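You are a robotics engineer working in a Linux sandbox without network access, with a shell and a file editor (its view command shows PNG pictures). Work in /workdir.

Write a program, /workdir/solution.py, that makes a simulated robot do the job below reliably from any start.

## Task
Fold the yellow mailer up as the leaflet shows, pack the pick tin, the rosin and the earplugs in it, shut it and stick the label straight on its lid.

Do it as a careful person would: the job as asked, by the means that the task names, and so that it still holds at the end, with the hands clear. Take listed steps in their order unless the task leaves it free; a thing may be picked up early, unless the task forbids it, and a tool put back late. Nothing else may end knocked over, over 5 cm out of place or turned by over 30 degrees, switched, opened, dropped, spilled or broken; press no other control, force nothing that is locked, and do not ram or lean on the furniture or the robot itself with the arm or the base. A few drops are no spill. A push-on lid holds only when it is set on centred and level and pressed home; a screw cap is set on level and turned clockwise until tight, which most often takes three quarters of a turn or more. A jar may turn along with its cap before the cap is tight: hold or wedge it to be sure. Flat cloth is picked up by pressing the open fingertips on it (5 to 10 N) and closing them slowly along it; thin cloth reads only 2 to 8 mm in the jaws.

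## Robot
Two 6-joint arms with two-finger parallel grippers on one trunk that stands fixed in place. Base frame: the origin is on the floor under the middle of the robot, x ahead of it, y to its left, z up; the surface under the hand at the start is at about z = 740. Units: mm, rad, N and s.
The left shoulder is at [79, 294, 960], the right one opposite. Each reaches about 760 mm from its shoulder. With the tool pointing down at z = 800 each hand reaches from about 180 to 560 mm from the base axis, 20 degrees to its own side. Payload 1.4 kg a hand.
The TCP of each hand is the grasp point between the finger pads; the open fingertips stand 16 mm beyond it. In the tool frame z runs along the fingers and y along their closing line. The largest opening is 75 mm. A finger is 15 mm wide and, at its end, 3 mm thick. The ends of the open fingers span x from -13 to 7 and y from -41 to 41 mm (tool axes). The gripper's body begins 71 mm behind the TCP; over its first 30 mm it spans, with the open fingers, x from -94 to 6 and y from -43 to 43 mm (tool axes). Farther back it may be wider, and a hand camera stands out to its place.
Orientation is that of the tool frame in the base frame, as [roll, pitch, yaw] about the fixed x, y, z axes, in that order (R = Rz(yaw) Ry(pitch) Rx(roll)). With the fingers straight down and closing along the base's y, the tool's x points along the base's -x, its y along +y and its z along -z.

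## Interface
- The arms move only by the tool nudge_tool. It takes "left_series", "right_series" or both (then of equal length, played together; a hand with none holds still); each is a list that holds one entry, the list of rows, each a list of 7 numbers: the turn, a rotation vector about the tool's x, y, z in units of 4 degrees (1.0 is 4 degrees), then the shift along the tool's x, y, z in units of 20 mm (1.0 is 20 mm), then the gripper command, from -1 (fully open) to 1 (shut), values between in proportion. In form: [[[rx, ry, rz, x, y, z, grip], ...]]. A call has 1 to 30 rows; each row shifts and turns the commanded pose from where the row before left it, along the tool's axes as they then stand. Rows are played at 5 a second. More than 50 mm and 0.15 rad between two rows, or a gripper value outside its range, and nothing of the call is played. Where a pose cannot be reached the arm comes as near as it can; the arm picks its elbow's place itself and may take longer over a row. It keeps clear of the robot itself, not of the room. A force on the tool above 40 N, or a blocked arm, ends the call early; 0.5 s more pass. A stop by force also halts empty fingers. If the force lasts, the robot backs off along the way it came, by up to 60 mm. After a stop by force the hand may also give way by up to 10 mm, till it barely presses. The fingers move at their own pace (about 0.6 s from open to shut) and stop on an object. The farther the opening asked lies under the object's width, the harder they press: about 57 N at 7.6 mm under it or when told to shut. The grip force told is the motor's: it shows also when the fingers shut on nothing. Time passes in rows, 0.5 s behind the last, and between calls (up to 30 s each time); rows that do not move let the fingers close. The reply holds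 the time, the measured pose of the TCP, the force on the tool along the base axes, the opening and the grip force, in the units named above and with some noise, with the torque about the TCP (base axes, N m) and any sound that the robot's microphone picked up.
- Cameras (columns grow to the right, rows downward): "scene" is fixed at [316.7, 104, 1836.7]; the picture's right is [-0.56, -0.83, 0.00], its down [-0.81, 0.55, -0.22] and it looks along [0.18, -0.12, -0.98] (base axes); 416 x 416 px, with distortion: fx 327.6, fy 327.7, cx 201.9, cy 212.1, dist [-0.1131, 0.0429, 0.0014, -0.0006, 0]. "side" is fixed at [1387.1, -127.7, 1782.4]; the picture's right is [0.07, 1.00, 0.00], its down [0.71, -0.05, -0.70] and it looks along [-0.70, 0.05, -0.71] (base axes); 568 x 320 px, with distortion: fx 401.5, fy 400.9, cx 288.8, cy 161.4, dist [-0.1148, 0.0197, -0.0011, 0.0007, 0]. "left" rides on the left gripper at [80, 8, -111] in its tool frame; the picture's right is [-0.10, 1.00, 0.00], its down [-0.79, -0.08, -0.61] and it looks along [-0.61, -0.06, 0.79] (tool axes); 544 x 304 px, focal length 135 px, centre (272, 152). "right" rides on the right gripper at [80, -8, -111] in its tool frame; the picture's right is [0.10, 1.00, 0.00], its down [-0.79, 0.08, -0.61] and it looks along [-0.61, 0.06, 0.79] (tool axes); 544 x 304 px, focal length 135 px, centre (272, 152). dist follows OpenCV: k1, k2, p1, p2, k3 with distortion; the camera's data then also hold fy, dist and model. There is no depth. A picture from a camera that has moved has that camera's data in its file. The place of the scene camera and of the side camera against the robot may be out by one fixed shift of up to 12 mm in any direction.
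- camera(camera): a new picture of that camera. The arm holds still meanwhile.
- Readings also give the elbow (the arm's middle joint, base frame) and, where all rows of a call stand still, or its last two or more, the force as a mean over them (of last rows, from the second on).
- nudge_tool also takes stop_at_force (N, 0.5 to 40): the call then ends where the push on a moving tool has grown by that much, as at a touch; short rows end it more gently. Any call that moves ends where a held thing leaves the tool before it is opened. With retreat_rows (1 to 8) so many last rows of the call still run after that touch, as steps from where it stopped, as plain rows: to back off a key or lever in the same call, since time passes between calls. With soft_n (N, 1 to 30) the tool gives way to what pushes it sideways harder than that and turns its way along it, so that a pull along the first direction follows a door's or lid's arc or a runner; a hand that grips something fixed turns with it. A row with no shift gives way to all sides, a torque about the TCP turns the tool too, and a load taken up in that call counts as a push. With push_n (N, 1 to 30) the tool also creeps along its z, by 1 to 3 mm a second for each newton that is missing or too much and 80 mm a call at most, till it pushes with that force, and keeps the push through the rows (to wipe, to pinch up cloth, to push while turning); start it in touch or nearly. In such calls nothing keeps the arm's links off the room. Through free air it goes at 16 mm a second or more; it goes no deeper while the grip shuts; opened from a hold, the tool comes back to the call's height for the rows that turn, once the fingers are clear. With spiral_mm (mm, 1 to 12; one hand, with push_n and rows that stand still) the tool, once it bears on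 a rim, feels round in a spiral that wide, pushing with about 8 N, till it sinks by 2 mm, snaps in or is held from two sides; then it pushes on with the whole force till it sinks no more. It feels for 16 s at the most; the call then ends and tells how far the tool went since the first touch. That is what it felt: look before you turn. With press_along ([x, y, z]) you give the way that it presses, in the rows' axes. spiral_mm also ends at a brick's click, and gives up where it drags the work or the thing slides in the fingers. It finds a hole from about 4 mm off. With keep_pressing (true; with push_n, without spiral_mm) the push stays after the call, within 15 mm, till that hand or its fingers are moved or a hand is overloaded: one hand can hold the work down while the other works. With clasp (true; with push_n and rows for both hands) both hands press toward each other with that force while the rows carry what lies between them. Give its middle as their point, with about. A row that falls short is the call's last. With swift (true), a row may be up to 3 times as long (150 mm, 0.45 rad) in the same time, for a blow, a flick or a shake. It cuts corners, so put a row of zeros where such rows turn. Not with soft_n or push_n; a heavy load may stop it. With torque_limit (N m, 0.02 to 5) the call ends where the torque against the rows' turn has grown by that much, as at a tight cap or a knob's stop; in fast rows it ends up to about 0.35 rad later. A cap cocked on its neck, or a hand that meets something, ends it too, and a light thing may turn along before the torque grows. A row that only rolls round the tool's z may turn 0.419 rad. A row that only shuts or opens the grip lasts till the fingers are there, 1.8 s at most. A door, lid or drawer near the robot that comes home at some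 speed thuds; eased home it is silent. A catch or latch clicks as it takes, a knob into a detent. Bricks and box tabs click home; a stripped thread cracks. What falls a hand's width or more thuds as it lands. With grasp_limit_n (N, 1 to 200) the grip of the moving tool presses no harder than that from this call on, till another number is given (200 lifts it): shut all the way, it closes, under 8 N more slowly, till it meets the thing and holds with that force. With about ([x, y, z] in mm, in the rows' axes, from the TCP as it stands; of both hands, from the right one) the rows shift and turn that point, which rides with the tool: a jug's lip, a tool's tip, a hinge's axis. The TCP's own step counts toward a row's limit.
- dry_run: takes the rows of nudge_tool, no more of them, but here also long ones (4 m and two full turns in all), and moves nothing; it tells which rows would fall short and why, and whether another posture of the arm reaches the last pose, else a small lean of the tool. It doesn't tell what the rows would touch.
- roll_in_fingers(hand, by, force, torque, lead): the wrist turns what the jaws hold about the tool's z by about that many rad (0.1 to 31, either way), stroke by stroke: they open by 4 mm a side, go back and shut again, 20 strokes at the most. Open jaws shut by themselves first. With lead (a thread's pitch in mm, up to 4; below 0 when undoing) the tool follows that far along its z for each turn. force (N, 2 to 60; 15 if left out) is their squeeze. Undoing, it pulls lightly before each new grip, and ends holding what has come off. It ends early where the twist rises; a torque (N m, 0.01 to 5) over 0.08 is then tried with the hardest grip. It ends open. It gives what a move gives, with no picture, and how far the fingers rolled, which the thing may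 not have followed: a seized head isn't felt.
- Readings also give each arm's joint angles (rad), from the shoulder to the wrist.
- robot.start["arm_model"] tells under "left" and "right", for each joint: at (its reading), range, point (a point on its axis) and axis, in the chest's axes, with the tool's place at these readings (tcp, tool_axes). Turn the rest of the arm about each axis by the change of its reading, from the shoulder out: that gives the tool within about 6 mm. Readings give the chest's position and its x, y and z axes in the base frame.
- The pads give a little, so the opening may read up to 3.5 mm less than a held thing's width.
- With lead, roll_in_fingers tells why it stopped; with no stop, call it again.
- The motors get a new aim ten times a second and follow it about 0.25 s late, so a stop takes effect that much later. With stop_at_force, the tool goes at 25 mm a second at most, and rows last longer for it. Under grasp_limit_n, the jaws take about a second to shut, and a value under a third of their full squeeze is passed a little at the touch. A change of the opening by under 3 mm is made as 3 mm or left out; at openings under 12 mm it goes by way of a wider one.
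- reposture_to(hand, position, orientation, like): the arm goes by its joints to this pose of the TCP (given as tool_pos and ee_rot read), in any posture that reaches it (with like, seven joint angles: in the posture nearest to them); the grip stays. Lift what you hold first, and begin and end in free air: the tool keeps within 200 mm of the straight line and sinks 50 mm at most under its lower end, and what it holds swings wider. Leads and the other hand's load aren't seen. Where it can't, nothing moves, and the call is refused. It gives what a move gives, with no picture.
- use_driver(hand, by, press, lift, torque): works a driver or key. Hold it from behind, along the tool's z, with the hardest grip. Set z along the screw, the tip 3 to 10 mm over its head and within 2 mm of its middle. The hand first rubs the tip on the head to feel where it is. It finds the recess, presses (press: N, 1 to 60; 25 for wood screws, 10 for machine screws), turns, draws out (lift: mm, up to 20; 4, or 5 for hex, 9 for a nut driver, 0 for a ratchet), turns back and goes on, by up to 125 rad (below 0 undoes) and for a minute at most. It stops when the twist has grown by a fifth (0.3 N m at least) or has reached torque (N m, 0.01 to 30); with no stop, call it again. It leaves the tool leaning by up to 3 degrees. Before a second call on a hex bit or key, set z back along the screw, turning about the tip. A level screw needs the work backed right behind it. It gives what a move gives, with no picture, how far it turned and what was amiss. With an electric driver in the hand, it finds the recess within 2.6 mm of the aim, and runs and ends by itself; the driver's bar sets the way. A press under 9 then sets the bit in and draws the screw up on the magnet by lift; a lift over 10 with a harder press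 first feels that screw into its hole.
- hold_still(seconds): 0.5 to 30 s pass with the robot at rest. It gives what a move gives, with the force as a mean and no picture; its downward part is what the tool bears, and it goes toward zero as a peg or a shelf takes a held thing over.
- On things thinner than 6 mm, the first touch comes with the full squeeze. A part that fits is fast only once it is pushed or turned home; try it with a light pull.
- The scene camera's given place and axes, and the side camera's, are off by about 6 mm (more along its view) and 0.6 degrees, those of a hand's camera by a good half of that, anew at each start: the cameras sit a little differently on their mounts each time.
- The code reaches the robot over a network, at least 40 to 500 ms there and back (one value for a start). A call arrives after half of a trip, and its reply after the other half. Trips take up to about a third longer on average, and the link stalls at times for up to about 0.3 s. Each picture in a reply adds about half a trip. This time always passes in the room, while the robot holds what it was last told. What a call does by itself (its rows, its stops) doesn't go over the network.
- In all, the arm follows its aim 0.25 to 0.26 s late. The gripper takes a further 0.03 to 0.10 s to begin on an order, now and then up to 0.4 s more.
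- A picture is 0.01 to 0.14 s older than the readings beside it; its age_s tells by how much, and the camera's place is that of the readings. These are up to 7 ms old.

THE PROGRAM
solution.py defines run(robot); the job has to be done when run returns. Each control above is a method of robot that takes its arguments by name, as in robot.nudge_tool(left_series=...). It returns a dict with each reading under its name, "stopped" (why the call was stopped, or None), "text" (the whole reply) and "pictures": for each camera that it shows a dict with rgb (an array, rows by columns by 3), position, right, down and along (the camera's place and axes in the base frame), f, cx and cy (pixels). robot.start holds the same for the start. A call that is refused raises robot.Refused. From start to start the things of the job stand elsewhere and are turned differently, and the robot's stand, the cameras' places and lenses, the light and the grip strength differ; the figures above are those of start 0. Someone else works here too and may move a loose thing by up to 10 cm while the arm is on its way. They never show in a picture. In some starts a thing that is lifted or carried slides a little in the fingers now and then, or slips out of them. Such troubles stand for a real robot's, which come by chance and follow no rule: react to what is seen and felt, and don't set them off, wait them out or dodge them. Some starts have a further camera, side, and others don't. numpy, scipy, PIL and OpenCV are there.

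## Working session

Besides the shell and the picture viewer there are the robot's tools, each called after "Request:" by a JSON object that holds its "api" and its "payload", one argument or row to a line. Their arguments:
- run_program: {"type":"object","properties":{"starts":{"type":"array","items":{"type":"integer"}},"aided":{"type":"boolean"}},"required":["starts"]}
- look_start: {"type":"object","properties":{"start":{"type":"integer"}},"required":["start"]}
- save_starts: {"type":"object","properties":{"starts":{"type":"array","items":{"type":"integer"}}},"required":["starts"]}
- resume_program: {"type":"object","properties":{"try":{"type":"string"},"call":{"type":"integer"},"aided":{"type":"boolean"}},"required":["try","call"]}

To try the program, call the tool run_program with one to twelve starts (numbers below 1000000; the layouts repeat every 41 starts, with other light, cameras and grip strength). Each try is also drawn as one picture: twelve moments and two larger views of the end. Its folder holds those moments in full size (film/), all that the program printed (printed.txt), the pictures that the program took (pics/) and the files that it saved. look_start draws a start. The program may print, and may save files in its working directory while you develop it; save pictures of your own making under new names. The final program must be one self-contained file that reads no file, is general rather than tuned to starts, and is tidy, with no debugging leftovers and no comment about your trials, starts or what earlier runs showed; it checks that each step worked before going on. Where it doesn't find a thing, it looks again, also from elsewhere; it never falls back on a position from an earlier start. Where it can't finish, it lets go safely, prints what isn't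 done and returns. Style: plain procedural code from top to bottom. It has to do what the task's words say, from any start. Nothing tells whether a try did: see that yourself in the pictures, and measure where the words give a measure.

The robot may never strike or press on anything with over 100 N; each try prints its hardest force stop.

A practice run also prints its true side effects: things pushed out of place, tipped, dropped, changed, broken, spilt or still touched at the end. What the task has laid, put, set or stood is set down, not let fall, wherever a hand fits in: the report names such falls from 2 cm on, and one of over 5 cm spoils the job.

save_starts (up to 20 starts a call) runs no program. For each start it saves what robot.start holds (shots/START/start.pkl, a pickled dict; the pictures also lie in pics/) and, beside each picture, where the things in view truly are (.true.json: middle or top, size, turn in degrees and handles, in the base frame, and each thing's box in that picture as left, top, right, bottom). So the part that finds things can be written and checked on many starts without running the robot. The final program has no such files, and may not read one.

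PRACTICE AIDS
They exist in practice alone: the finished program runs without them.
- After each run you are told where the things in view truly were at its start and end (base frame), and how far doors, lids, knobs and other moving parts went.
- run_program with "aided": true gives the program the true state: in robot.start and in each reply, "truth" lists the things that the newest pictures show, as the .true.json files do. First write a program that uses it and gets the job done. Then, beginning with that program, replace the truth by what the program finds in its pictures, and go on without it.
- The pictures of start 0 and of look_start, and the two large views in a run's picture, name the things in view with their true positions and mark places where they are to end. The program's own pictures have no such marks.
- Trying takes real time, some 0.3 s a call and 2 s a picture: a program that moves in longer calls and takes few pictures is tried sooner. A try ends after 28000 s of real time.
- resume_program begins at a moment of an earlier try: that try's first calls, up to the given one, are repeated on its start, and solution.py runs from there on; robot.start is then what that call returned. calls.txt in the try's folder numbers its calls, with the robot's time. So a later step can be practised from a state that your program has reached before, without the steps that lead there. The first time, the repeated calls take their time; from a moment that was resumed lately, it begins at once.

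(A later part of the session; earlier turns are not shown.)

Request:
{"api": "run_program", "payload": {
  "starts": [1,12,3,33,8,29,36,22,2,7,10,17],
  "aided": true
}}

```text
start 1: the program ran to its end; ended at 1428 s after 691 calls; force stops 0; side effects: none; picture: runs/085_start1/film.png
truly, at the start (base frame, mm): yellow mailer middle [391.0, -91.0, 741.0], turned -117.0 degrees; pick tin middle [278.0, 279.0, 748.0], turned -72.0 degrees; yellow mailer inside top [394.0, -92.0, 743.0], turned -117.0 degrees; rosin middle [478.0, 334.0, 748.0], turned 64.0 degrees; earplugs middle [366.0, 343.0, 748.0], turned -103.0 degrees; label middle [369.0, -373.0, 815.0], turned -102.0 degrees; yellow mailer right front ear middle [248.0, -159.0, 741.0], turned to -0.0 degrees (shut 90.0, open 0.0); yellow mailer front wall middle [306.0, -46.0, 741.0], turned to 0.0 degrees (shut 90.0, open 0.0); yellow mailer right outer wall middle [326.0, -215.0, 741.0], turned to -0.0 degrees (shut 90.0, open 0.0); yellow mailer left front ear middle [365.0, 65.0, 741.0], turned to -0.0 degrees (shut 90.0, open 0.0); yellow mailer right wall top middle [307.0, -251.0, 741.0], turned to 0.0 degrees (shut 90.0, open 0.0); yellow mailer left inner wall middle [492.0, 105.0, 741.0], turned to 0.0 degrees (shut 90.0, open 0.0); yellow mailer right inner wall middle [289.0, -286.0, 741.0], turned to 0.0 degrees (shut 90.0, open 0.0); yellow mailer right back ear middle [416.0, -246.0, 741.0], turned to 0.0 degrees (shut 90.0, open 0.0); yellow mailer back wall middle [476.0, -135.0, 741.0], turned to -0.0 degrees (shut 90.0, open 0.0); yellow mailer left wall top middle [474.0, 70.0, 741.0], turned to 0.0 degrees (shut 90.0, open 0.0)
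truly, at the end (base frame, mm): yellow mailer middle [395.0, 11.0, 743.0], turned -91.0 degrees; pick tin middle [325.0, 377.0, 748.0], turned -56.0 degrees; yellow mailer inside top [399.0, 11.0, 744.0], turned -91.0 degrees; rosin middle [538.0, 376.0, 748.0], turned 65.0 degrees; earplugs middle [439.0, 376.0, 748.0], turned -103.0 degrees; label middle [369.0, -373.0, 815.0], turned -102.0 degrees; yellow mailer left inner wall middle [398.0, 79.0, 851.0], turned to -69.2 degrees (shut 90.0, open 0.0); yellow mailer right inner wall middle [391.0, -210.0, 744.0], turned to -0.0 degrees (shut 90.0, open 0.0); yellow mailer left wall top middle [398.0, 85.0, 813.0], turned to 52.3 degrees (shut 90.0, open 0.0); yellow mailer right wall top middle [392.0, -170.0, 743.0], turned to -0.1 degrees (shut 90.0, open 0.0); yellow mailer left outer wall middle [397.0, 101.0, 778.0], turned to 110.6 degrees (shut 90.0, open 0.0); yellow mailer right outer wall middle [392.0, -129.0, 743.0], turned to 0.3 degrees (shut 90.0, open 0.0); yellow mailer left front ear middle [312.0, 127.0, 778.0], turned to 57.1 degrees (shut 90.0, open 0.0); yellow mailer right front ear middle [310.0, -88.0, 782.0], turned to 90.0 degrees (shut 90.0, open 0.0); yellow mailer right back ear middle [486.0, -93.0, 770.0], turned to 84.6 degrees (shut 90.0, open 0.0); yellow mailer left back ear middle [489.0, 114.0, 770.0], turned to 79.3 degrees (shut 90.0, open 0.0)
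truly, parts that move: yellow mailer right front ear turns from 90 (shut) to 0 (open) degrees: -0 at the start, -22.1 to 151.5 on the way, 90 at the end; yellow mailer front wall turns from 90 (shut) to 0 (open) degrees: 0 at the start, 0 to 141.5 on the way, 19 at the end; yellow mailer right outer wall turns from 90 (shut) to 0 (open) degrees: -0 at the start, -0 to 1.4 on the way, 0.3 at the end; yellow mailer left front ear turns from 90 (shut) to 0 (open) degrees: -0 at the start, -1.2 to 161 on the way, 57.1 at the end; yellow mailer right wall top turns from 90 (shut) to 0 (open) degrees: 0 at the start, -0.1 to 0.2 on the way, -0.1 at the end; yellow mailer left inner wall turns from 90 (shut) to 0 (open) degrees: 0 at the start, -140 to 97.2 on the way, -69.2 at the end; yellow mailer right inner wall turns from 90 (shut) to 0 (open) degrees: 0 at the start, 0 to 0.1 on the way, -0 at the end; yellow mailer right back ear turns from 90 (shut) to 0 (open) degrees: 0 at the start, -1.1 to 143 on the way, 84.6 at the end

start 12: the program ran to its end; ended at 1542 s after 750 calls; force stops 0; side effects: none; picture: runs/085_start12/film.png
truly, at the start (base frame, mm): yellow mailer middle [334.0, 1.0, 741.0], turned -89.0 degrees; pick tin middle [260.0, 361.0, 748.0], turned -108.0 degrees; yellow mailer inside top [338.0, 1.0, 743.0], turned -89.0 degrees; rosin middle [469.0, 374.0, 748.0], turned -80.0 degrees; earplugs middle [374.0, 350.0, 748.0], turned -97.0 degrees; label middle [342.0, -362.0, 815.0], turned -102.0 degrees; yellow mailer left inner wall middle [330.0, 221.0, 741.0], turned to 0.0 degrees (shut 90.0, open 0.0); yellow mailer left wall top middle [330.0, 181.0, 741.0], turned to 0.0 degrees (shut 90.0, open 0.0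); yellow mailer front wall middle [238.0, -1.0, 741.0], turned to 0.0 degrees (shut 90.0, open 0.0); yellow mailer right front ear middle [241.0, -128.0, 741.0], turned to -0.0 degrees (shut 90.0, open 0.0); yellow mailer left outer wall middle [331.0, 141.0, 741.0], turned to -0.0 degrees (shut 90.0, open 0.0); yellow mailer right outer wall middle [336.0, -140.0, 741.0], turned to -0.0 degrees (shut 90.0, open 0.0); yellow mailer left back ear middle [426.0, 129.0, 741.0], turned to 0.0 degrees (shut 90.0, open 0.0); yellow mailer right wall top middle [337.0, -180.0, 741.0], turned to 0.0 degrees (shut 90.0, open 0.0); yellow mailer back wall middle [430.0, 2.0, 741.0], turned to -0.0 degrees (shut 90.0, open 0.0); yellow mailer left front ear middle [237.0, 125.0, 741.0], turned to -0.0 degrees (shut 90.0, open 0.0)
truly, at the end (base frame, mm): yellow mailer middle [370.0, -21.0, 741.0], turned -66.0 degrees; pick tin middle [386.0, -46.0, 751.0], turned -154.0 degrees; yellow mailer inside top [374.0, -19.0, 743.0], turned -66.0 degrees; rosin middle [366.0, 21.0, 751.0], turned 22.0 degrees; earplugs middle [393.0, -33.0, 768.0], turned -155.0 degrees; label middle [383.0, -42.0, 817.0], turned -66.0 degrees; yellow mailer right wall top middle [412.0, -112.0, 816.0], turned to 86.7 degrees (shut 90.0, open 0.0); yellow mailer left wall top middle [329.0, 70.0, 816.0], turned to 87.1 degrees (shut 90.0, open 0.0); yellow mailer right front ear middle [382.0, -126.0, 777.0], turned to 89.5 degrees (shut 90.0, open 0.0); yellow mailer left back ear middle [358.0, 84.0, 777.0], turned to 89.5 degrees (shut 90.0, open 0.0); yellow mailer right outer wall middle [413.0, -115.0, 779.0], turned to 89.6 degrees (shut 90.0, open 0.0); yellow mailer right lid wing middle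 [408.0, -103.0, 787.0], turned to 93.6 degrees (shut 90.0, open 0.0); yellow mailer right inner wall middle [410.0, -109.0, 779.0], turned to 92.8 degrees (shut 90.0, open 0.0); yellow mailer left outer wall middle [328.0, 73.0, 779.0], turned to 89.6 degrees (shut 90.0, open 0.0); yellow mailer left lid wing middle [334.0, 62.0, 787.0], turned to 93.1 degrees (shut 90.0, open 0.0); label feeder middle [379.0, -370.0, 777.0], turned -102.0 degrees
truly, parts that move: yellow mailer left inner wall turns from 90 (shut) to 0 (open) degrees: 0 at the start, 0 to 125.6 on the way, 92.3 at the end; yellow mailer left wall top turns from 90 (shut) to 0 (open) degrees: 0 at the start, -2.6 to 88.2 on the way, 87.1 at the end; yellow mailer front wall turns from 90 (shut) to 0 (open) degrees: 0 at the start, 0 to 143.1 on the way, 89.4 at the end; yellow mailer right front ear turns from 90 (shut) to 0 (open) degrees: -0 at the start, -25 to 147 on the way, 89.5 at the end; yellow mailer left outer wall turns from 90 (shut) to 0 (open) degrees: -0 at the start, -0.1 to 90.8 on the way, 89.6 at the end; yellow mailer right outer wall turns from 90 (shut) to 0 (open) degrees: -0 at the start, -1.6 to 90.4 on the way, 89.6 at the end; yellow mailer left back ear turns from 90 (shut) to 0 (open) degrees: 0 at the start, -11.7 to 142.3 on the way, 89.5 at the end; yellow mailer right wall top turns from 90 (shut) to 0 (open) degrees: 0 at the start, -0.1 to 87.8 on the way, 86.7 at the end
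packing the pick tin: the pick tin is not in the fingers

start 3: the program ran to its end; ended at 1227 s after 622 calls; force stops 0; side effects: none; picture: runs/085_start3/film.png
truly, at the start (base frame, mm): yellow mailer middle [464.0, -165.0, 741.0], turned -112.0 degrees; pick tin middle [383.0, 191.0, 748.0], turned -86.0 degrees; yellow mailer inside top [468.0, -167.0, 743.0], turned -112.0 degrees; rosin middle [593.0, 224.0, 748.0], turned 21.0 degrees; earplugs middle [485.0, 150.0, 748.0], turned -80.0 degrees; label middle [455.0, -516.0, 815.0], turned -103.0 degrees; yellow mailer right front ear middle [329.0, -247.0, 741.0], turned to -0.0 degrees (shut 90.0, open 0.0); yellow mailer right outer wall middle [412.0, -296.0, 741.0], turned to -0.0 degrees (shut 90.0, open 0.0); yellow mailer right wall top middle [397.0, -333.0, 741.0], turned to 0.0 degrees (shut 90.0, open 0.0); yellow mailer right inner wall middle [382.0, -370.0, 741.0], turned to 0.0 degrees (shut 90.0, open 0.0); yellow mailer front wall middle [375.0, -129.0, 741.0], turned to 0.0 degrees (shut 90.0, open 0.0); yellow mailer right back ear middle [505.0, -318.0, 741.0], turned to 0.0 degrees (shut 90.0, open 0.0); yellow mailer back wall middle [553.0, -201.0, 741.0], turned to -0.0 degrees (shut 90.0, open 0.0); yellow mailer left front ear middle [423.0, -13.0, 741.0], turned to -0.0 degrees (shut 90.0, open 0.0); yellow mailer right lid wing middle [596.0, -347.0, 741.0], turned to 0.0 degrees (shut 90.0, open 0.0); yellow mailer left outer wall middle [517.0, -35.0, 741.0], turned to -0.0 degrees (shut 90.0, open 0.0)
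truly, at the end (base frame, mm): yellow mailer middle [387.0, -40.0, 741.0], turned -93.0 degrees; pick tin middle [389.0, -70.0, 751.0], turned -4.0 degrees; yellow mailer inside top [391.0, -41.0, 743.0], turned -93.0 degrees; rosin middle [393.0, -8.0, 751.0], turned -5.0 degrees; earplugs middle [390.0, 141.0, 748.0], turned 105.0 degrees; label middle [455.0, -516.0, 815.0], turned -103.0 degrees; yellow mailer left lid wing middle [456.0, 75.0, 873.0], turned to -10.9 degrees (shut 90.0, open 0.0); yellow mailer right lid wing middle [437.0, -163.0, 873.0], turned to 0.0 degrees (shut 90.0, open 0.0); yellow mailer right wall top middle [381.0, -140.0, 816.0], turned to 84.8 degrees (shut 90.0, open 0.0); yellow mailer left wall top middle [393.0, 60.0, 816.0], turned to 87.4 degrees (shut 90.0, open 0.0); yellow mailer left back ear middle [425.0, 58.0, 777.0], turned to 89.5 degrees (shut 90.0, open 0.0); yellow mailer right outer wall middle [381.0, -144.0, 779.0], turned to 89.7 degrees (shut 90.0, open 0.0); yellow mailer left outer wall middle [393.0, 63.0, 779.0], turned to 89.6 degrees (shut 90.0, open 0.0); yellow mailer right inner wall middle [381.0, -137.0, 780.0], turned to 94.6 degrees (shut 90.0, open 0.0); yellow mailer right back ear middle [413.0, -142.0, 777.0], turned to 89.5 degrees (shut 90.0, open 0.0); yellow mailer left inner wall middle [393.0, 56.0, 779.0], turned to 92.0 degrees (shut 90.0, open 0.0)
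truly, parts that move: yellow mailer right front ear turns from 90 (shut) to 0 (open) degrees: -0 at the start, -22.7 to 145.7 on the way, 89.5 at the end; yellow mailer right outer wall turns from 90 (shut) to 0 (open) degrees: -0 at the start, -1.5 to 90.4 on the way, 89.7 at the end; yellow mailer right wall top turns from 90 (shut) to 0 (open) degrees: 0 at the start, -2.8 to 85.1 on the way, 84.8 at the end; yellow mailer right inner wall turns from 90 (shut) to 0 (open) degrees: 0 at the start, 0 to 136.3 on the way, 94.6 at the end; yellow mailer front wall turns from 90 (shut) to 0 (open) degrees: 0 at the start, 0 to 142.1 on the way, 89.3 at the end; yellow mailer right back ear turns from 90 (shut) to 0 (open) degrees: 0 at the start, -1.1 to 149.4 on the way, 89.5 at the end; yellow mailer back wall turns from 90 (shut) to 0 (open) degrees: -0 at the start, -0.1 to 142.1 on the way, 89.3 at the end; yellow mailer left front ear turns from 90 (shut) to 0 (open) degrees: -0 at the start, -1.2 to 143.4 on the way, 89.5 at the end
packing the earplugs: the earplugs is not in the fingers

start 33: the program ran to its end; ended at 1451 s after 744 calls; force stops 0; side effects: none; picture: runs/085_start33/film.png
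truly, at the start (base frame, mm): yellow mailer middle [409.0, -47.0, 741.0], turned -100.0 degrees; pick tin middle [346.0, 303.0, 748.0], turned -104.0 degrees; yellow mailer inside top [413.0, -48.0, 743.0], turned -100.0 degrees; rosin middle [543.0, 272.0, 748.0], turned -123.0 degrees; earplugs middle [427.0, 269.0, 748.0], turned -90.0 degrees; label middle [420.0, -455.0, 815.0], turned -105.0 degrees; yellow mailer front wall middle [315.0, -31.0, 741.0], turned to 0.0 degrees (shut 90.0, open 0.0); yellow mailer right front ear middle [295.0, -156.0, 741.0], turned to -0.0 degrees (shut 90.0, open 0.0); yellow mailer left front ear middle [337.0, 94.0, 741.0], turned to -0.0 degrees (shut 90.0, open 0.0); yellow mailer left inner wall middle [446.0, 171.0, 741.0], turned to 0.0 degrees (shut 90.0, open 0.0); yellow mailer left wall top middle [440.0, 131.0, 741.0], turned to 0.0 degrees (shut 90.0, open 0.0); yellow mailer right outer wall middle [386.0, -185.0, 741.0], turned to -0.0 degrees (shut 90.0, open 0.0); yellow mailer left outer wall middle [433.0, 92.0, 741.0], turned to -0.0 degrees (shut 90.0, open 0.0); yellow mailer right wall top middle [379.0, -225.0, 741.0], turned to 0.0 degrees (shut 90.0, open 0.0); yellow mailer back wall middle [504.0, -63.0, 741.0], turned to -0.0 degrees (shut 90.0, open 0.0); yellow mailer right back ear middle [482.0, -187.0, 741.0], turned to 0.0 degrees (shut 90.0, open 0.0)
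truly, at the end (base frame, mm): yellow mailer middle [383.0, -20.0, 741.0], turned -64.0 degrees; pick tin middle [404.0, -41.0, 751.0], turned -155.0 degrees; yellow mailer inside top [387.0, -18.0, 743.0], turned -64.0 degrees; rosin middle [374.0, 21.0, 751.0], turned -154.0 degrees; label middle [391.0, -38.0, 815.0], turned -64.0 degrees; yellow mailer right wall top middle [427.0, -110.0, 816.0], turned to 87.3 degrees (shut 90.0, open 0.0); yellow mailer left wall top middle [340.0, 70.0, 816.0], turned to 87.6 degrees (shut 90.0, open 0.0); yellow mailer right front ear middle [397.0, -124.0, 777.0], turned to 89.5 degrees (shut 90.0, open 0.0); yellow mailer left back ear middle [369.0, 84.0, 777.0], turned to 89.5 degrees (shut 90.0, open 0.0); yellow mailer right outer wall middle [428.0, -113.0, 779.0], turned to 89.6 degrees (shut 90.0, open 0.0); yellow mailer right lid wing middle [424.0, -101.0, 786.0], turned to 92.2 degrees (shut 90.0, open 0.0); yellow mailer right inner wall middle [425.0, -107.0, 779.0], turned to 92.1 degrees (shut 90.0, open 0.0); yellow mailer left outer wall middle [338.0, 73.0, 779.0], turned to 89.6 degrees (shut 90.0, open 0.0); yellow mailer left lid wing middle [345.0, 63.0, 786.0], turned to 91.9 degrees (shut 90.0, open 0.0); yellow mailer left inner wall middle [342.0, 67.0, 779.0], turned to 91.8 degrees (shut 90.0, open 0.0); yellow mailer right back ear middle [455.0, -96.0, 777.0], turned to 89.5 degrees (shut 90.0, open 0.0)
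truly, parts that move: yellow mailer front wall turns from 90 (shut) to 0 (open) degrees: 0 at the start, 0 to 141.4 on the way, 89.3 at the end; yellow mailer right front ear turns from 90 (shut) to 0 (open) degrees: -0 at the start, -24 to 145.7 on the way, 89.5 at the end; yellow mailer left front ear turns from 90 (shut) to 0 (open) degrees: -0 at the start, -1.2 to 146.2 on the way, 89.5 at the end; yellow mailer left inner wall turns from 90 (shut) to 0 (open) degrees: 0 at the start, 0 to 125.2 on the way, 91.8 at the end; yellow mailer left wall top turns from 90 (shut) to 0 (open) degrees: 0 at the start, -2.7 to 88.9 on the way, 87.6 at the end; yellow mailer right outer wall turns from 90 (shut) to 0 (open) degrees: -0 at the start, -0 to 90.4 on the way, 89.6 at the end; yellow mailer left outer wall turns from 90 (shut) to 0 (open) degrees: -0 at the start, -0 to 90.4 on the way, 89.6 at the end; yellow mailer right wall top turns from 90 (shut) to 0 (open) degrees: 0 at the start, -2.7 to 88.4 on the way, 87.3 at the end

start 8: the program ran to its end; ended at 1692 s after 813 calls; force stops 2, the hardest at 48 N; side effects: none; picture: runs/085_start8/film.png
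truly, at the start (base frame, mm): yellow mailer middle [459.0, -125.0, 741.0], turned -115.0 degrees; pick tin middle [366.0, 216.0, 748.0], turned -76.0 degrees; yellow mailer inside top [463.0, -127.0, 743.0], turned -115.0 degrees; rosin middle [574.0, 251.0, 748.0], turned 81.0 degrees; earplugs middle [483.0, 216.0, 748.0], turned -92.0 degrees; label middle [480.0, -531.0, 815.0], turned -72.0 degrees; yellow mailer right inner wall middle [365.0, -324.0, 741.0], turned to 0.0 degrees (shut 90.0, open 0.0); yellow mailer right wall top middle [382.0, -288.0, 741.0], turned to 0.0 degrees (shut 90.0, open 0.0); label feeder middle [516.0, -519.0, 777.0], turned -72.0 degrees; yellow mailer right outer wall middle [399.0, -252.0, 741.0], turned to -0.0 degrees (shut 90.0, open 0.0); yellow mailer right front ear middle [320.0, -199.0, 741.0], turned to -0.0 degrees (shut 90.0, open 0.0); yellow mailer right back ear middle [491.0, -280.0, 741.0], turned to 0.0 degrees (shut 90.0, open 0.0)
truly, at the end (base frame, mm): yellow mailer middle [380.0, -24.0, 741.0], turned -66.0 degrees; pick tin middle [400.0, -49.0, 751.0], turned 25.0 degrees; yellow mailer inside top [384.0, -22.0, 743.0], turned -66.0 degrees; rosin middle [376.0, 11.0, 751.0], turned 23.0 degrees; earplugs middle [396.0, -41.0, 768.0], turned -158.0 degrees; label middle [388.0, -39.0, 826.0], turned -66.0 degrees; yellow mailer right wall top middle [421.0, -115.0, 816.0], turned to 83.9 degrees (shut 90.0, open 0.0); yellow mailer left wall top middle [340.0, 68.0, 816.0], turned to 85.3 degrees (shut 90.0, open 0.0); yellow mailer right front ear middle [391.0, -128.0, 777.0], turned to 89.5 degrees (shut 90.0, open 0.0); yellow mailer left back ear middle [369.0, 81.0, 777.0], turned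 to 89.5 degrees (shut 90.0, open 0.0); yellow mailer right lid wing middle [415.0, -108.0, 797.0], turned to 91.1 degrees (shut 90.0, open 0.0); yellow mailer left lid wing middle [341.0, 58.0, 797.0], turned to 92.6 degrees (shut 90.0, open 0.0); yellow mailer right outer wall middle [422.0, -118.0, 779.0], turned to 89.7 degrees (shut 90.0, open 0.0); yellow mailer left outer wall middle [338.0, 71.0, 779.0], turned to 89.7 degrees (shut 90.0, open 0.0); yellow mailer left inner wall middle [341.0, 64.0, 780.0], turned to 94.1 degrees (shut 90.0, open 0.0); yellow mailer left front ear middle [310.0, 55.0, 777.0], turned to 89.5 degrees (shut 90.0, open 0.0)
truly, parts that move: yellow mailer right inner wall turns from 90 (shut) to 0 (open) degrees: 0 at the start, -0.1 to 136.1 on the way, 95.6 at the end; yellow mailer right wall top turns from 90 (shut) to 0 (open) degrees: 0 at the start, -2.6 to 84 on the way, 83.9 at the end; yellow mailer right outer wall turns from 90 (shut) to 0 (open) degrees: -0 at the start, -0 to 90.4 on the way, 89.7 at the end; yellow mailer right front ear turns from 90 (shut) to 0 (open) degrees: -0 at the start, -23.7 to 157.2 on the way, 89.5 at the end; yellow mailer right back ear turns from 90 (shut) to 0 (open) degrees: 0 at the start, -1.1 to 149.1 on the way, 89.5 at the end; yellow mailer front wall turns from 90 (shut) to 0 (open) degrees: 0 at the start, 0 to 141.9 on the way, 89.4 at the end; yellow mailer right lid wing turns from 90 (shut) to 0 (open) degrees: 0 at the start, 0 to 153 on the way, 91.1 at the end; yellow mailer back wall turns from 90 (shut) to 0 (open) degrees: -0 at the start, -0.1 to 142.1 on the way, 90.9 at the end
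raising the front wall: a pose was out of reach
folding in the right front ear: stopped in row 5 (right hand): the force on the tool passed its limit at 48 N (the readings are from after the stop); the commanded pose is now the measured one

start 29: the program ran to its end; ended at 1380 s after 727 calls; force stops 1, the hardest at 40 N; side effects: none; picture: runs/085_start29/film.png
truly, at the start (base frame, mm): yellow mailer middle [435.0, -36.0, 741.0], turned -58.0 degrees; pick tin middle [360.0, 282.0, 748.0], turned -84.0 degrees; yellow mailer inside top [438.0, -34.0, 743.0], turned -58.0 degrees; rosin middle [583.0, 354.0, 748.0], turned 171.0 degrees; earplugs middle [489.0, 252.0, 748.0], turned -54.0 degrees; label middle [440.0, -427.0, 815.0], turned -94.0 degrees; label feeder middle [478.0, -430.0, 777.0], turned -94.0 degrees; yellow mailer right front ear middle [423.0, -194.0, 741.0], turned to -0.0 degrees (shut 90.0, open 0.0); yellow mailer right inner wall middle [553.0, -222.0, 741.0], turned to 0.0 degrees (shut 90.0, open 0.0); yellow mailer left inner wall middle [316.0, 150.0, 741.0], turned to 0.0 degrees (shut 90.0, open 0.0); yellow mailer right wall top middle [532.0, -189.0, 741.0], turned to 0.0 degrees (shut 90.0, open 0.0); yellow mailer front wall middle [354.0, -88.0, 741.0], turned to 0.0 degrees (shut 90.0, open 0.0); yellow mailer right outer wall middle [510.0, -155.0, 741.0], turned to -0.0 degrees (shut 90.0, open 0.0)
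truly, at the end (base frame, mm): yellow mailer middle [373.0, -31.0, 741.0], turned -71.0 degrees; pick tin middle [385.0, -57.0, 751.0], turned -160.0 degrees; yellow mailer inside top [377.0, -30.0, 743.0], turned -71.0 degrees; rosin middle [370.0, 8.0, 751.0], turned -161.0 degrees; earplugs middle [394.0, -46.0, 768.0], turned 18.0 degrees; label middle [378.0, -52.0, 815.0], turned -71.0 degrees; yellow mailer right wall top middle [406.0, -125.0, 815.0], turned to 93.7 degrees (shut 90.0, open 0.0); yellow mailer left wall top middle [340.0, 64.0, 816.0], turned to 83.3 degrees (shut 90.0, open 0.0); yellow mailer left back ear middle [370.0, 74.0, 777.0], turned to 89.5 degrees (shut 90.0, open 0.0); yellow mailer right outer wall middle [408.0, -128.0, 779.0], turned to 89.7 degrees (shut 90.0, open 0.0); yellow mailer right lid wing middle [405.0, -116.0, 786.0], turned to 92.1 degrees (shut 90.0, open 0.0); yellow mailer left outer wall middle [339.0, 67.0, 779.0], turned to 89.7 degrees (shut 90.0, open 0.0); yellow mailer right inner wall middle [405.0, -122.0, 779.0], turned to 85.7 degrees (shut 90.0, open 0.0); yellow mailer left lid wing middle [344.0, 56.0, 786.0], turned to 91.1 degrees (shut 90.0, open 0.0); yellow mailer left inner wall middle [341.0, 60.0, 780.0], turned to 96.1 degrees (shut 90.0, open 0.0); yellow mailer right back ear middle [436.0, -115.0, 777.0], turned to 89.5 degrees (shut 90.0, open 0.0)
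truly, parts that move: yellow mailer right front ear turns from 90 (shut) to 0 (open) degrees: -0 at the start, -23.3 to 150.9 on the way, 89.5 at the end; yellow mailer right inner wall turns from 90 (shut) to 0 (open) degrees: 0 at the start, -0.1 to 136.3 on the way, 85.7 at the end; yellow mailer left inner wall turns from 90 (shut) to 0 (open) degrees: 0 at the start, 0 to 124.7 on the way, 96.1 at the end; yellow mailer right wall top turns from 90 (shut) to 0 (open) degrees: 0 at the start, -2.7 to 94.1 on the way, 93.7 at the end; yellow mailer front wall turns from 90 (shut) to 0 (open) degrees: 0 at the start, 0 to 142.6 on the way, 89.3 at the end; yellow mailer right outer wall turns from 90 (shut) to 0 (open) degrees: -0 at the start, -0 to 90.4 on the way, 89.7 at the end; yellow mailer left wall top turns from 90 (shut) to 0 (open) degrees: 0 at the start, -2.6 to 85.9 on the way, 83.3 at the end; yellow mailer left outer wall turns from 90 (shut) to 0 (open) degrees: -0 at the start, -0.1 to 91 on the way, 89.7 at the end
packing the pick tin: the pick tin is not in the fingers

start 36: the program ran to its end; ended at 1442 s after 735 calls; force stops 0; side effects: none; picture: runs/085_start36/film.png
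truly, at the start (base frame, mm): yellow mailer middle [426.0, -60.0, 741.0], turned -112.0 degrees; pick tin middle [324.0, 255.0, 748.0], turned -91.0 degrees; yellow mailer inside top [429.0, -61.0, 743.0], turned -112.0 degrees; rosin middle [552.0, 249.0, 748.0], turned 105.0 degrees; earplugs middle [422.0, 252.0, 748.0], turned -101.0 degrees; label middle [391.0, -503.0, 815.0], turned -99.0 degrees; yellow mailer left front ear middle [387.0, 93.0, 741.0], turned to -0.0 degrees (shut 90.0, open 0.0); yellow mailer right front ear middle [290.0, -141.0, 741.0], turned to -0.0 degrees (shut 90.0, open 0.0); yellow mailer left inner wall middle [510.0, 144.0, 741.0], turned to 0.0 degrees (shut 90.0, open 0.0); yellow mailer left wall top middle [495.0, 107.0, 741.0], turned to 0.0 degrees (shut 90.0, open 0.0); yellow mailer right outer wall middle [372.0, -190.0, 741.0], turned to -0.0 degrees (shut 90.0, open 0.0); yellow mailer front wall middle [337.0, -23.0, 741.0], turned to 0.0 degrees (shut 90.0, open 0.0); yellow mailer left outer wall middle [479.0, 70.0, 741.0], turned to -0.0 degrees (shut 90.0, open 0.0); yellow mailer right wall top middle [357.0, -227.0, 741.0], turned to 0.0 degrees (shut 90.0, open 0.0); yellow mailer right inner wall middle [342.0, -264.0, 741.0], turned to 0.0 degrees (shut 90.0, open 0.0); yellow mailer right back ear middle [465.0, -213.0, 741.0], turned to 0.0 degrees (shut 90.0, open 0.0)
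truly, at the end (base frame, mm): yellow mailer middle [385.0, -32.0, 741.0], turned -67.0 degrees; pick tin middle [402.0, -58.0, 751.0], turned 22.0 degrees; yellow mailer inside top [389.0, -31.0, 743.0], turned -67.0 degrees; rosin middle [380.0, 3.0, 751.0], turned -157.0 degrees; label middle [390.0, -52.0, 815.0], turned -68.0 degrees; yellow mailer left wall top middle [346.0, 60.0, 816.0], turned to 87.7 degrees (shut 90.0, open 0.0); yellow mailer right wall top middle [425.0, -125.0, 816.0], turned to 80.7 degrees (shut 90.0, open 0.0); yellow mailer left back ear middle [376.0, 72.0, 777.0], turned to 89.5 degrees (shut 90.0, open 0.0); yellow mailer right front ear middle [394.0, -137.0, 777.0], turned to 89.5 degrees (shut 90.0, open 0.0); yellow mailer left outer wall middle [345.0, 63.0, 779.0], turned to 89.6 degrees (shut 90.0, open 0.0); yellow mailer left lid wing middle [352.0, 52.0, 786.0], turned to 93.4 degrees (shut 90.0, open 0.0); yellow mailer left inner wall middle [348.0, 56.0, 779.0], turned to 91.8 degrees (shut 90.0, open 0.0); yellow mailer right outer wall middle [426.0, -128.0, 779.0], turned to 89.7 degrees (shut 90.0, open 0.0); yellow mailer right lid wing middle [423.0, -116.0, 786.0], turned to 91.0 degrees (shut 90.0, open 0.0); yellow mailer right inner wall middle [423.0, -121.0, 780.0], turned to 98.7 degrees (shut 90.0, open 0.0); yellow mailer left front ear middle [316.0, 47.0, 777.0], turned to 89.5 degrees (shut 90.0, open 0.0)
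truly, parts that move: yellow mailer left front ear turns from 90 (shut) to 0 (open) degrees: -0 at the start, -1.2 to 146.3 on the way, 89.5 at the end; yellow mailer right front ear turns from 90 (shut) to 0 (open) degrees: -0 at the start, -23.7 to 150.1 on the way, 89.5 at the end; yellow mailer left inner wall turns from 90 (shut) to 0 (open) degrees: 0 at the start, 0 to 130.6 on the way, 91.8 at the end; yellow mailer left wall top turns from 90 (shut) to 0 (open) degrees: 0 at the start, -2.7 to 88.9 on the way, 87.7 at the end; yellow mailer right outer wall turns from 90 (shut) to 0 (open) degrees: -0 at the start, -0 to 90.4 on the way, 89.7 at the end; yellow mailer front wall turns from 90 (shut) to 0 (open) degrees: 0 at the start, 0 to 141.5 on the way, 89.3 at the end; yellow mailer left outer wall turns from 90 (shut) to 0 (open) degrees: -0 at the start, -0 to 90.5 on the way, 89.6 at the end; yellow mailer right wall top turns from 90 (shut) to 0 (open) degrees: 0 at the start, -2.8 to 80.9 on the way, 80.7 at the end

start 22: the program ran to its end; ended at 1386 s after 738 calls; force stops 0; side effects: none; picture: runs/085_start22/film.png
truly, at the start (base frame, mm): yellow mailer middle [402.0, -88.0, 741.0], turned -89.0 degrees; pick tin middle [314.0, 307.0, 748.0], turned -103.0 degrees; yellow mailer inside top [406.0, -88.0, 743.0], turned -89.0 degrees; rosin middle [522.0, 300.0, 748.0], turned 20.0 degrees; earplugs middle [409.0, 286.0, 748.0], turned -73.0 degrees; label middle [388.0, -455.0, 815.0], turned -80.0 degrees; yellow mailer left inner wall middle [398.0, 133.0, 741.0], turned to 0.0 degrees (shut 90.0, open 0.0); yellow mailer left wall top middle [399.0, 93.0, 741.0], turned to 0.0 degrees (shut 90.0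, open 0.0); yellow mailer front wall middle [306.0, -90.0, 741.0], turned to 0.0 degrees (shut 90.0, open 0.0); yellow mailer left outer wall middle [400.0, 53.0, 741.0], turned to -0.0 degrees (shut 90.0, open 0.0); yellow mailer left front ear middle [305.0, 37.0, 741.0], turned to -0.0 degrees (shut 90.0, open 0.0); yellow mailer left back ear middle [494.0, 40.0, 741.0], turned to 0.0 degrees (shut 90.0, open 0.0); yellow mailer right front ear middle [310.0, -216.0, 741.0], turned to -0.0 degrees (shut 90.0, open 0.0); yellow mailer right outer wall middle [405.0, -228.0, 741.0], turned to -0.0 degrees (shut 90.0, open 0.0); yellow mailer back wall middle [498.0, -86.0, 741.0], turned to -0.0 degrees (shut 90.0, open 0.0); yellow mailer right wall top middle [406.0, -269.0, 741.0], turned to 0.0 degrees (shut 90.0, open 0.0)
truly, at the end (base frame, mm): yellow mailer middle [383.0, -35.0, 741.0], turned -65.0 degrees; pick tin middle [396.0, -62.0, 751.0], turned -155.0 degrees; yellow mailer inside top [387.0, -33.0, 743.0], turned -65.0 degrees; rosin middle [377.0, -1.0, 751.0], turned 25.0 degrees; earplugs middle [405.0, -49.0, 768.0], turned 23.0 degrees; label middle [391.0, -52.0, 815.0], turned -65.0 degrees; yellow mailer right wall top middle [426.0, -125.0, 816.0], turned to 80.9 degrees (shut 90.0, open 0.0); yellow mailer left wall top middle [340.0, 56.0, 816.0], turned to 87.8 degrees (shut 90.0, open 0.0); yellow mailer right front ear middle [396.0, -139.0, 777.0], turned to 89.5 degrees (shut 90.0, open 0.0); yellow mailer left back ear middle [369.0, 70.0, 777.0], turned to 89.5 degrees (shut 90.0, open 0.0); yellow mailer right outer wall middle [427.0, -128.0, 779.0], turned to 89.7 degrees (shut 90.0, open 0.0); yellow mailer left outer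 wall middle [339.0, 59.0, 779.0], turned to 89.6 degrees (shut 90.0, open 0.0); yellow mailer right lid wing middle [423.0, -116.0, 786.0], turned to 92.1 degrees (shut 90.0, open 0.0); yellow mailer left lid wing middle [346.0, 48.0, 786.0], turned to 94.0 degrees (shut 90.0, open 0.0); yellow mailer right inner wall middle [424.0, -122.0, 780.0], turned to 98.5 degrees (shut 90.0, open 0.0); yellow mailer left inner wall middle [342.0, 53.0, 779.0], turned to 91.6 degrees (shut 90.0, open 0.0)
truly, parts that move: yellow mailer left inner wall turns from 90 (shut) to 0 (open) degrees: 0 at the start, 0 to 131.8 on the way, 91.6 at the end; yellow mailer left wall top turns from 90 (shut) to 0 (open) degrees: 0 at the start, -2.7 to 89 on the way, 87.8 at the end; yellow mailer front wall turns from 90 (shut) to 0 (open) degrees: 0 at the start, 0 to 141.6 on the way, 89.3 at the end; yellow mailer left outer wall turns from 90 (shut) to 0 (open) degrees: -0 at the start, -0.6 to 90.4 on the way, 89.6 at the end; yellow mailer left front ear turns from 90 (shut) to 0 (open) degrees: -0 at the start, -1.2 to 140.2 on the way, 89.5 at the end; yellow mailer left back ear turns from 90 (shut) to 0 (open) degrees: 0 at the start, -11.2 to 145.5 on the way, 89.5 at the end; yellow mailer right front ear turns from 90 (shut) to 0 (open) degrees: -0 at the start, -24.2 to 146.8 on the way, 89.5 at the end; yellow mailer right outer wall turns from 90 (shut) to 0 (open) degrees: -0 at the start, -0 to 90.4 on the way, 89.7 at the end

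start 2: the program ran to its end; ended at 1545 s after 741 calls; force stops 0; side effects: none; picture: runs/085_start2/film.png
truly, at the start (base frame, mm): yellow mailer middle [447.0, -15.0, 741.0], turned -90.0 degrees; pick tin middle [381.0, 338.0, 748.0], turned -90.0 degrees; yellow mailer inside top [451.0, -15.0, 743.0], turned -90.0 degrees; rosin middle [581.0, 301.0, 748.0], turned -140.0 degrees; earplugs middle [485.0, 328.0, 748.0], turned -77.0 degrees; label middle [425.0, -364.0, 815.0], turned -97.0 degrees; yellow mailer left front ear middle [352.0, 111.0, 741.0], turned to -0.0 degrees (shut 90.0, open 0.0); yellow mailer left inner wall middle [446.0, 205.0, 741.0], turned to 0.0 degrees (shut 90.0, open 0.0); yellow mailer left wall top middle [446.0, 166.0, 741.0], turned to 0.0 degrees (shut 90.0, open 0.0); yellow mailer left outer wall middle [446.0, 125.0, 741.0], turned to -0.0 degrees (shut 90.0, open 0.0); yellow mailer right front ear middle [353.0, -142.0, 741.0], turned to -0.0 degrees (shut 90.0, open 0.0); yellow mailer front wall middle [351.0, -16.0, 741.0], turned to 0.0 degrees (shut 90.0, open 0.0); yellow mailer left back ear middle [541.0, 112.0, 741.0], turned to 0.0 degrees (shut 90.0, open 0.0); yellow mailer right outer wall middle [448.0, -156.0, 741.0], turned to -0.0 degrees (shut 90.0, open 0.0); yellow mailer right wall top middle [448.0, -196.0, 741.0], turned to 0.0 degrees (shut 90.0, open 0.0); yellow mailer right inner wall middle [448.0, -236.0, 741.0], turned to 0.0 degrees (shut 90.0, open 0.0)
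truly, at the end (base frame, mm): yellow mailer middle [385.0, -26.0, 741.0], turned -63.0 degrees; pick tin middle [401.0, -55.0, 751.0], turned -153.0 degrees; yellow mailer inside top [389.0, -25.0, 743.0], turned -63.0 degrees; rosin middle [374.0, 5.0, 751.0], turned -153.0 degrees; earplugs middle [407.0, -45.0, 768.0], turned 26.0 degrees; label middle [394.0, -49.0, 815.0], turned -63.0 degrees; yellow mailer left wall top middle [339.0, 63.0, 816.0], turned to 86.5 degrees (shut 90.0, open 0.0); yellow mailer right wall top middle [431.0, -115.0, 816.0], turned to 81.9 degrees (shut 90.0, open 0.0); yellow mailer left back ear middle [368.0, 77.0, 777.0], turned to 89.5 degrees (shut 90.0, open 0.0); yellow mailer right front ear middle [402.0, -130.0, 777.0], turned to 89.5 degrees (shut 90.0, open 0.0); yellow mailer left outer wall middle [338.0, 66.0, 779.0], turned to 89.6 degrees (shut 90.0, open 0.0); yellow mailer left lid wing middle [346.0, 54.0, 786.0], turned to 94.7 degrees (shut 90.0, open 0.0); yellow mailer left inner wall middle [341.0, 59.0, 779.0], turned to 92.9 degrees (shut 90.0, open 0.0); yellow mailer right outer wall middle [432.0, -118.0, 779.0], turned to 89.7 degrees (shut 90.0, open 0.0); yellow mailer right lid wing middle [429.0, -107.0, 786.0], turned to 90.9 degrees (shut 90.0, open 0.0); yellow mailer right inner wall middle [429.0, -112.0, 780.0], turned to 97.5 degrees (shut 90.0, open 0.0)
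truly, parts that move: yellow mailer left front ear turns from 90 (shut) to 0 (open) degrees: -0 at the start, -1.2 to 144.9 on the way, 89.5 at the end; yellow mailer left inner wall turns from 90 (shut) to 0 (open) degrees: 0 at the start, 0 to 130.6 on the way, 92.9 at the end; yellow mailer left wall top turns from 90 (shut) to 0 (open) degrees: 0 at the start, -2.7 to 88 on the way, 86.5 at the end; yellow mailer left outer wall turns from 90 (shut) to 0 (open) degrees: -0 at the start, -0 to 90.4 on the way, 89.6 at the end; yellow mailer right front ear turns from 90 (shut) to 0 (open) degrees: -0 at the start, -23.7 to 146.9 on the way, 89.5 at the end; yellow mailer front wall turns from 90 (shut) to 0 (open) degrees: 0 at the start, 0 to 141.5 on the way, 89.4 at the end; yellow mailer left back ear turns from 90 (shut) to 0 (open) degrees: 0 at the start, -11.3 to 146.4 on the way, 89.5 at the end; yellow mailer right outer wall turns from 90 (shut) to 0 (open) degrees: -0 at the start, -0 to 90.4 on the way, 89.7 at the end
shutting the lid: the tuck flap has slipped

start 7: the program ran to its end; ended at 1665 s after 750 calls; force stops 0; side effects: none; picture: runs/085_start7/film.png
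truly, at the start (base frame, mm): yellow mailer middle [446.0, -189.0, 741.0], turned -109.0 degrees; pick tin middle [300.0, 225.0, 748.0], turned -89.0 degrees; yellow mailer inside top [450.0, -190.0, 743.0], turned -109.0 degrees; rosin middle [549.0, 254.0, 748.0], turned -38.0 degrees; earplugs middle [435.0, 194.0, 748.0], turned -109.0 degrees; label middle [423.0, -525.0, 815.0], turned -83.0 degrees; yellow mailer front wall middle [355.0, -158.0, 741.0], turned to 0.0 degrees (shut 90.0, open 0.0); yellow mailer right front ear middle [316.0, -278.0, 741.0], turned to -0.0 degrees (shut 90.0, open 0.0); yellow mailer left front ear middle [397.0, -39.0, 741.0], turned to -0.0 degrees (shut 90.0, open 0.0); yellow mailer right outer wall middle [401.0, -322.0, 741.0], turned to -0.0 degrees (shut 90.0, open 0.0); yellow mailer left outer wall middle [491.0, -56.0, 741.0], turned to -0.0 degrees (shut 90.0, open 0.0); yellow mailer back wall middle [537.0, -219.0, 741.0], turned to -0.0 degrees (shut 90.0, open 0.0); yellow mailer right wall top middle [388.0, -360.0, 741.0], turned to 0.0 degrees (shut 90.0, open 0.0); yellow mailer left wall top middle [504.0, -17.0, 741.0], turned to 0.0 degrees (shut 90.0, open 0.0); yellow mailer right back ear middle [495.0, -339.0, 741.0], turned to 0.0 degrees (shut 90.0, open 0.0); yellow mailer left inner wall middle [516.0, 20.0, 741.0], turned to 0.0 degrees (shut 90.0, open 0.0)
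truly, at the end (base frame, mm): yellow mailer middle [382.0, -33.0, 741.0], turned -67.0 degrees; pick tin middle [400.0, -58.0, 751.0], turned 24.0 degrees; yellow mailer inside top [386.0, -31.0, 743.0], turned -67.0 degrees; label middle [387.0, -54.0, 815.0], turned -68.0 degrees; yellow mailer right wall top middle [421.0, -125.0, 816.0], turned to 88.6 degrees (shut 90.0, open 0.0); yellow mailer left wall top middle [343.0, 60.0, 816.0], turned to 86.9 degrees (shut 90.0, open 0.0); yellow mailer right front ear middle [391.0, -138.0, 777.0], turned to 89.5 degrees (shut 90.0, open 0.0); yellow mailer left back ear middle [372.0, 72.0, 777.0], turned to 89.5 degrees (shut 90.0, open 0.0); yellow mailer right outer wall middle [423.0, -128.0, 779.0], turned to 89.6 degrees (shut 90.0, open 0.0); yellow mailer right lid wing middle [419.0, -115.0, 786.0], turned to 92.5 degrees (shut 90.0, open 0.0); yellow mailer right inner wall middle [420.0, -121.0, 779.0], turned to 90.8 degrees (shut 90.0, open 0.0); yellow mailer left outer wall middle [341.0, 63.0, 779.0], turned to 89.6 degrees (shut 90.0, open 0.0); yellow mailer left lid wing middle [347.0, 53.0, 786.0], turned to 90.2 degrees (shut 90.0, open 0.0); yellow mailer left inner wall middle [344.0, 56.0, 779.0], turned to 92.5 degrees (shut 90.0, open 0.0); yellow mailer right back ear middle [451.0, -112.0, 777.0], turned to 89.5 degrees (shut 90.0, open 0.0); yellow mailer left front ear middle [312.0, 47.0, 777.0], turned to 89.5 degrees (shut 90.0, open 0.0)
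truly, parts that move: yellow mailer front wall turns from 90 (shut) to 0 (open) degrees: 0 at the start, 0 to 141.7 on the way, 89.4 at the end; yellow mailer right front ear turns from 90 (shut) to 0 (open) degrees: -0 at the start, -23.2 to 147.9 on the way, 89.5 at the end; yellow mailer left front ear turns from 90 (shut) to 0 (open) degrees: -0 at the start, -1.2 to 143.1 on the way, 89.5 at the end; yellow mailer right outer wall turns from 90 (shut) to 0 (open) degrees: -0 at the start, -0 to 90.4 on the way, 89.6 at the end; yellow mailer left outer wall turns from 90 (shut) to 0 (open) degrees: -0 at the start, -0 to 90.4 on the way, 89.6 at the end; yellow mailer back wall turns from 90 (shut) to 0 (open) degrees: -0 at the start, -0.3 to 142.3 on the way, 91 at the end; yellow mailer right wall top turns from 90 (shut) to 0 (open) degrees: 0 at the start, -0.1 to 89.8 on the way, 88.6 at the end; yellow mailer left wall top turns from 90 (shut) to 0 (open) degrees: 0 at the start, -2.7 to 88.2 on the way, 86.9 at the end

start 10: the program ran to its end; ended at 1717 s after 757 calls; force stops 0; side effects: none; picture: runs/085_start10/film.png
truly, at the start (base frame, mm): yellow mailer middle [307.0, -142.0, 741.0], turned -112.0 degrees; pick tin middle [220.0, 281.0, 748.0], turned -74.0 degrees; yellow mailer inside top [311.0, -143.0, 743.0], turned -112.0 degrees; rosin middle [422.0, 276.0, 748.0], turned -66.0 degrees; earplugs middle [327.0, 264.0, 748.0], turned -73.0 degrees; label middle [334.0, -427.0, 815.0], turned -56.0 degrees; yellow mailer left inner wall middle [391.0, 62.0, 741.0], turned to 0.0 degrees (shut 90.0, open 0.0); yellow mailer front wall middle [219.0, -105.0, 741.0], turned to 0.0 degrees (shut 90.0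, open 0.0); yellow mailer left wall top middle [376.0, 25.0, 741.0], turned to 0.0 degrees (shut 90.0, open 0.0); yellow mailer left front ear middle [268.0, 11.0, 741.0], turned to -0.0 degrees (shut 90.0, open 0.0); yellow mailer left outer wall middle [361.0, -12.0, 741.0], turned to -0.0 degrees (shut 90.0, open 0.0); yellow mailer right front ear middle [171.0, -222.0, 741.0], turned to -0.0 degrees (shut 90.0, open 0.0); yellow mailer back wall middle [396.0, -178.0, 741.0], turned to -0.0 degrees (shut 90.0, open 0.0); yellow mailer right outer wall middle [253.0, -272.0, 741.0], turned to -0.0 degrees (shut 90.0, open 0.0); yellow mailer left back ear middle [443.0, -61.0, 741.0], turned to 0.0 degrees (shut 90.0, open 0.0); yellow mailer right wall top middle [238.0, -309.0, 741.0], turned to 0.0 degrees (shut 90.0, open 0.0)
truly, at the end (base frame, mm): yellow mailer middle [379.0, -28.0, 741.0], turned -64.0 degrees; pick tin middle [404.0, -57.0, 751.0], turned 26.0 degrees; yellow mailer inside top [383.0, -26.0, 743.0], turned -64.0 degrees; rosin middle [378.0, 4.0, 751.0], turned 25.0 degrees; label middle [389.0, -47.0, 815.0], turned -63.0 degrees; yellow mailer left wall top middle [335.0, 62.0, 816.0], turned to 81.1 degrees (shut 90.0, open 0.0); yellow mailer right wall top middle [424.0, -118.0, 815.0], turned to 93.2 degrees (shut 90.0, open 0.0); yellow mailer left back ear middle [364.0, 76.0, 777.0], turned to 89.5 degrees (shut 90.0, open 0.0); yellow mailer right front ear middle [394.0, -132.0, 777.0], turned to 89.5 degrees (shut 90.0, open 0.0); yellow mailer left outer wall middle [333.0, 65.0, 779.0], turned to 89.7 degrees (shut 90.0, open 0.0); yellow mailer right outer wall middle [425.0, -121.0, 779.0], turned to 89.6 degrees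 (shut 90.0, open 0.0); yellow mailer left lid wing middle [342.0, 52.0, 786.0], turned to 97.9 degrees (shut 90.0, open 0.0); yellow mailer left inner wall middle [337.0, 58.0, 780.0], turned to 98.3 degrees (shut 90.0, open 0.0); yellow mailer right inner wall middle [422.0, -115.0, 779.0], turned to 86.3 degrees (shut 90.0, open 0.0); yellow mailer right lid wing middle [420.0, -107.0, 786.0], turned to 96.5 degrees (shut 90.0, open 0.0); yellow mailer left front ear middle [305.0, 47.0, 777.0], turned to 89.5 degrees (shut 90.0, open 0.0)
truly, parts that move: yellow mailer left inner wall turns from 90 (shut) to 0 (open) degrees: 0 at the start, 0 to 128.6 on the way, 98.3 at the end; yellow mailer front wall turns from 90 (shut) to 0 (open) degrees: 0 at the start, -0.1 to 143.9 on the way, 89.4 at the end; yellow mailer left wall top turns from 90 (shut) to 0 (open) degrees: 0 at the start, -2.8 to 81.6 on the way, 81.1 at the end; yellow mailer left front ear turns from 90 (shut) to 0 (open) degrees: -0 at the start, -5.8 to 141 on the way, 89.5 at the end; yellow mailer left outer wall turns from 90 (shut) to 0 (open) degrees: -0 at the start, -0.1 to 90.8 on the way, 89.7 at the end; yellow mailer right front ear turns from 90 (shut) to 0 (open) degrees: -0 at the start, -22.9 to 148.5 on the way, 89.5 at the end; yellow mailer back wall turns from 90 (shut) to 0 (open) degrees: -0 at the start, -0.4 to 140.8 on the way, 90.8 at the end; yellow mailer right outer wall turns from 90 (shut) to 0 (open) degrees: -0 at the start, -0 to 90.4 on the way, 89.6 at the end
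shutting the lid: the tuck flap has slipped

start 17: the program ran to its end; ended at 1525 s after 826 calls; force stops 0; side effects: none; picture: runs/085_start17/film.png
truly, at the start (base frame, mm): yellow mailer middle [404.0, 3.0, 741.0], turned -137.0 degrees; pick tin middle [322.0, 296.0, 748.0], turned -94.0 degrees; yellow mailer inside top [406.0, 0.0, 743.0], turned -137.0 degrees; rosin middle [532.0, 328.0, 748.0], turned 37.0 degrees; earplugs middle [414.0, 283.0, 748.0], turned -89.0 degrees; label middle [381.0, -405.0, 815.0], turned -88.0 degrees; yellow mailer right outer wall middle [301.0, -93.0, 741.0], turned to -0.0 degrees (shut 90.0, open 0.0); yellow mailer right wall top middle [272.0, -121.0, 741.0], turned to 0.0 degrees (shut 90.0, open 0.0); yellow mailer right back ear middle [376.0, -152.0, 741.0], turned to 0.0 degrees (shut 90.0, open 0.0); yellow mailer right inner wall middle [243.0, -148.0, 741.0], turned to 0.0 degrees (shut 90.0, open 0.0); yellow mailer right front ear middle [247.0, -14.0, 741.0], turned to -0.0 degrees (shut 90.0, open 0.0); yellow mailer back wall middle [469.0, -67.0, 741.0], turned to -0.0 degrees (shut 90.0, open 0.0); yellow mailer right lid wing middle [446.0, -218.0, 741.0], turned to 0.0 degrees (shut 90.0, open 0.0); yellow mailer front wall middle [338.0, 73.0, 741.0], turned to 0.0 degrees (shut 90.0, open 0.0); yellow mailer left front ear middle [431.0, 159.0, 741.0], turned to -0.0 degrees (shut 90.0, open 0.0); yellow mailer lid middle [534.0, -136.0, 741.0], turned to -0.0 degrees (shut 90.0, open 0.0)
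truly, at the end (base frame, mm): yellow mailer middle [390.0, -30.0, 741.0], turned -69.0 degrees; pick tin middle [407.0, -52.0, 751.0], turned 19.0 degrees; yellow mailer inside top [393.0, -28.0, 743.0], turned -69.0 degrees; rosin middle [383.0, 8.0, 751.0], turned 19.0 degrees; earplugs middle [412.0, -44.0, 768.0], turned 18.0 degrees; label middle [395.0, -43.0, 815.0], turned -70.0 degrees; yellow mailer right wall top middle [425.0, -124.0, 816.0], turned to 81.3 degrees (shut 90.0, open 0.0); yellow mailer left wall top middle [354.0, 64.0, 816.0], turned to 82.4 degrees (shut 90.0, open 0.0); yellow mailer right front ear middle [394.0, -135.0, 777.0], turned to 89.5 degrees (shut 90.0, open 0.0); yellow mailer left back ear middle [384.0, 75.0, 777.0], turned to 89.5 degrees (shut 90.0, open 0.0); yellow mailer right outer wall middle [426.0, -127.0, 779.0], turned to 89.7 degrees (shut 90.0, open 0.0); yellow mailer right inner wall middle [424.0, -120.0, 780.0], turned to 98.1 degrees (shut 90.0, open 0.0); yellow mailer right lid wing middle [423.0, -113.0, 786.0], turned to 95.4 degrees (shut 90.0, open 0.0); yellow mailer left outer wall middle [353.0, 67.0, 779.0], turned to 89.7 degrees (shut 90.0, open 0.0); yellow mailer left lid wing middle [359.0, 57.0, 786.0], turned to 89.2 degrees (shut 90.0, open 0.0); yellow mailer left inner wall middle [356.0, 60.0, 780.0], turned to 97.0 degrees (shut 90.0, open 0.0)
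truly, parts that move: yellow mailer right outer wall turns from 90 (shut) to 0 (open) degrees: -0 at the start, -2.4 to 90.4 on the way, 89.7 at the end; yellow mailer right wall top turns from 90 (shut) to 0 (open) degrees: 0 at the start, -2.7 to 81.5 on the way, 81.3 at the end; yellow mailer right back ear turns from 90 (shut) to 0 (open) degrees: 0 at the start, -1.1 to 148.5 on the way, 89.5 at the end; yellow mailer right inner wall turns from 90 (shut) to 0 (open) degrees: 0 at the start, -0.1 to 133.2 on the way, 98.1 at the end; yellow mailer right front ear turns from 90 (shut) to 0 (open) degrees: -0 at the start, -25.8 to 145.9 on the way, 89.5 at the end; yellow mailer back wall turns from 90 (shut) to 0 (open) degrees: -0 at the start, -0.3 to 142 on the way, 90.8 at the end; yellow mailer right lid wing turns from 90 (shut) to 0 (open) degrees: 0 at the start, 0 to 160.1 on the way, 95.4 at the end; yellow mailer front wall turns from 90 (shut) to 0 (open) degrees: 0 at the start, 0 to 141.5 on the way, 89.4 at the end
```

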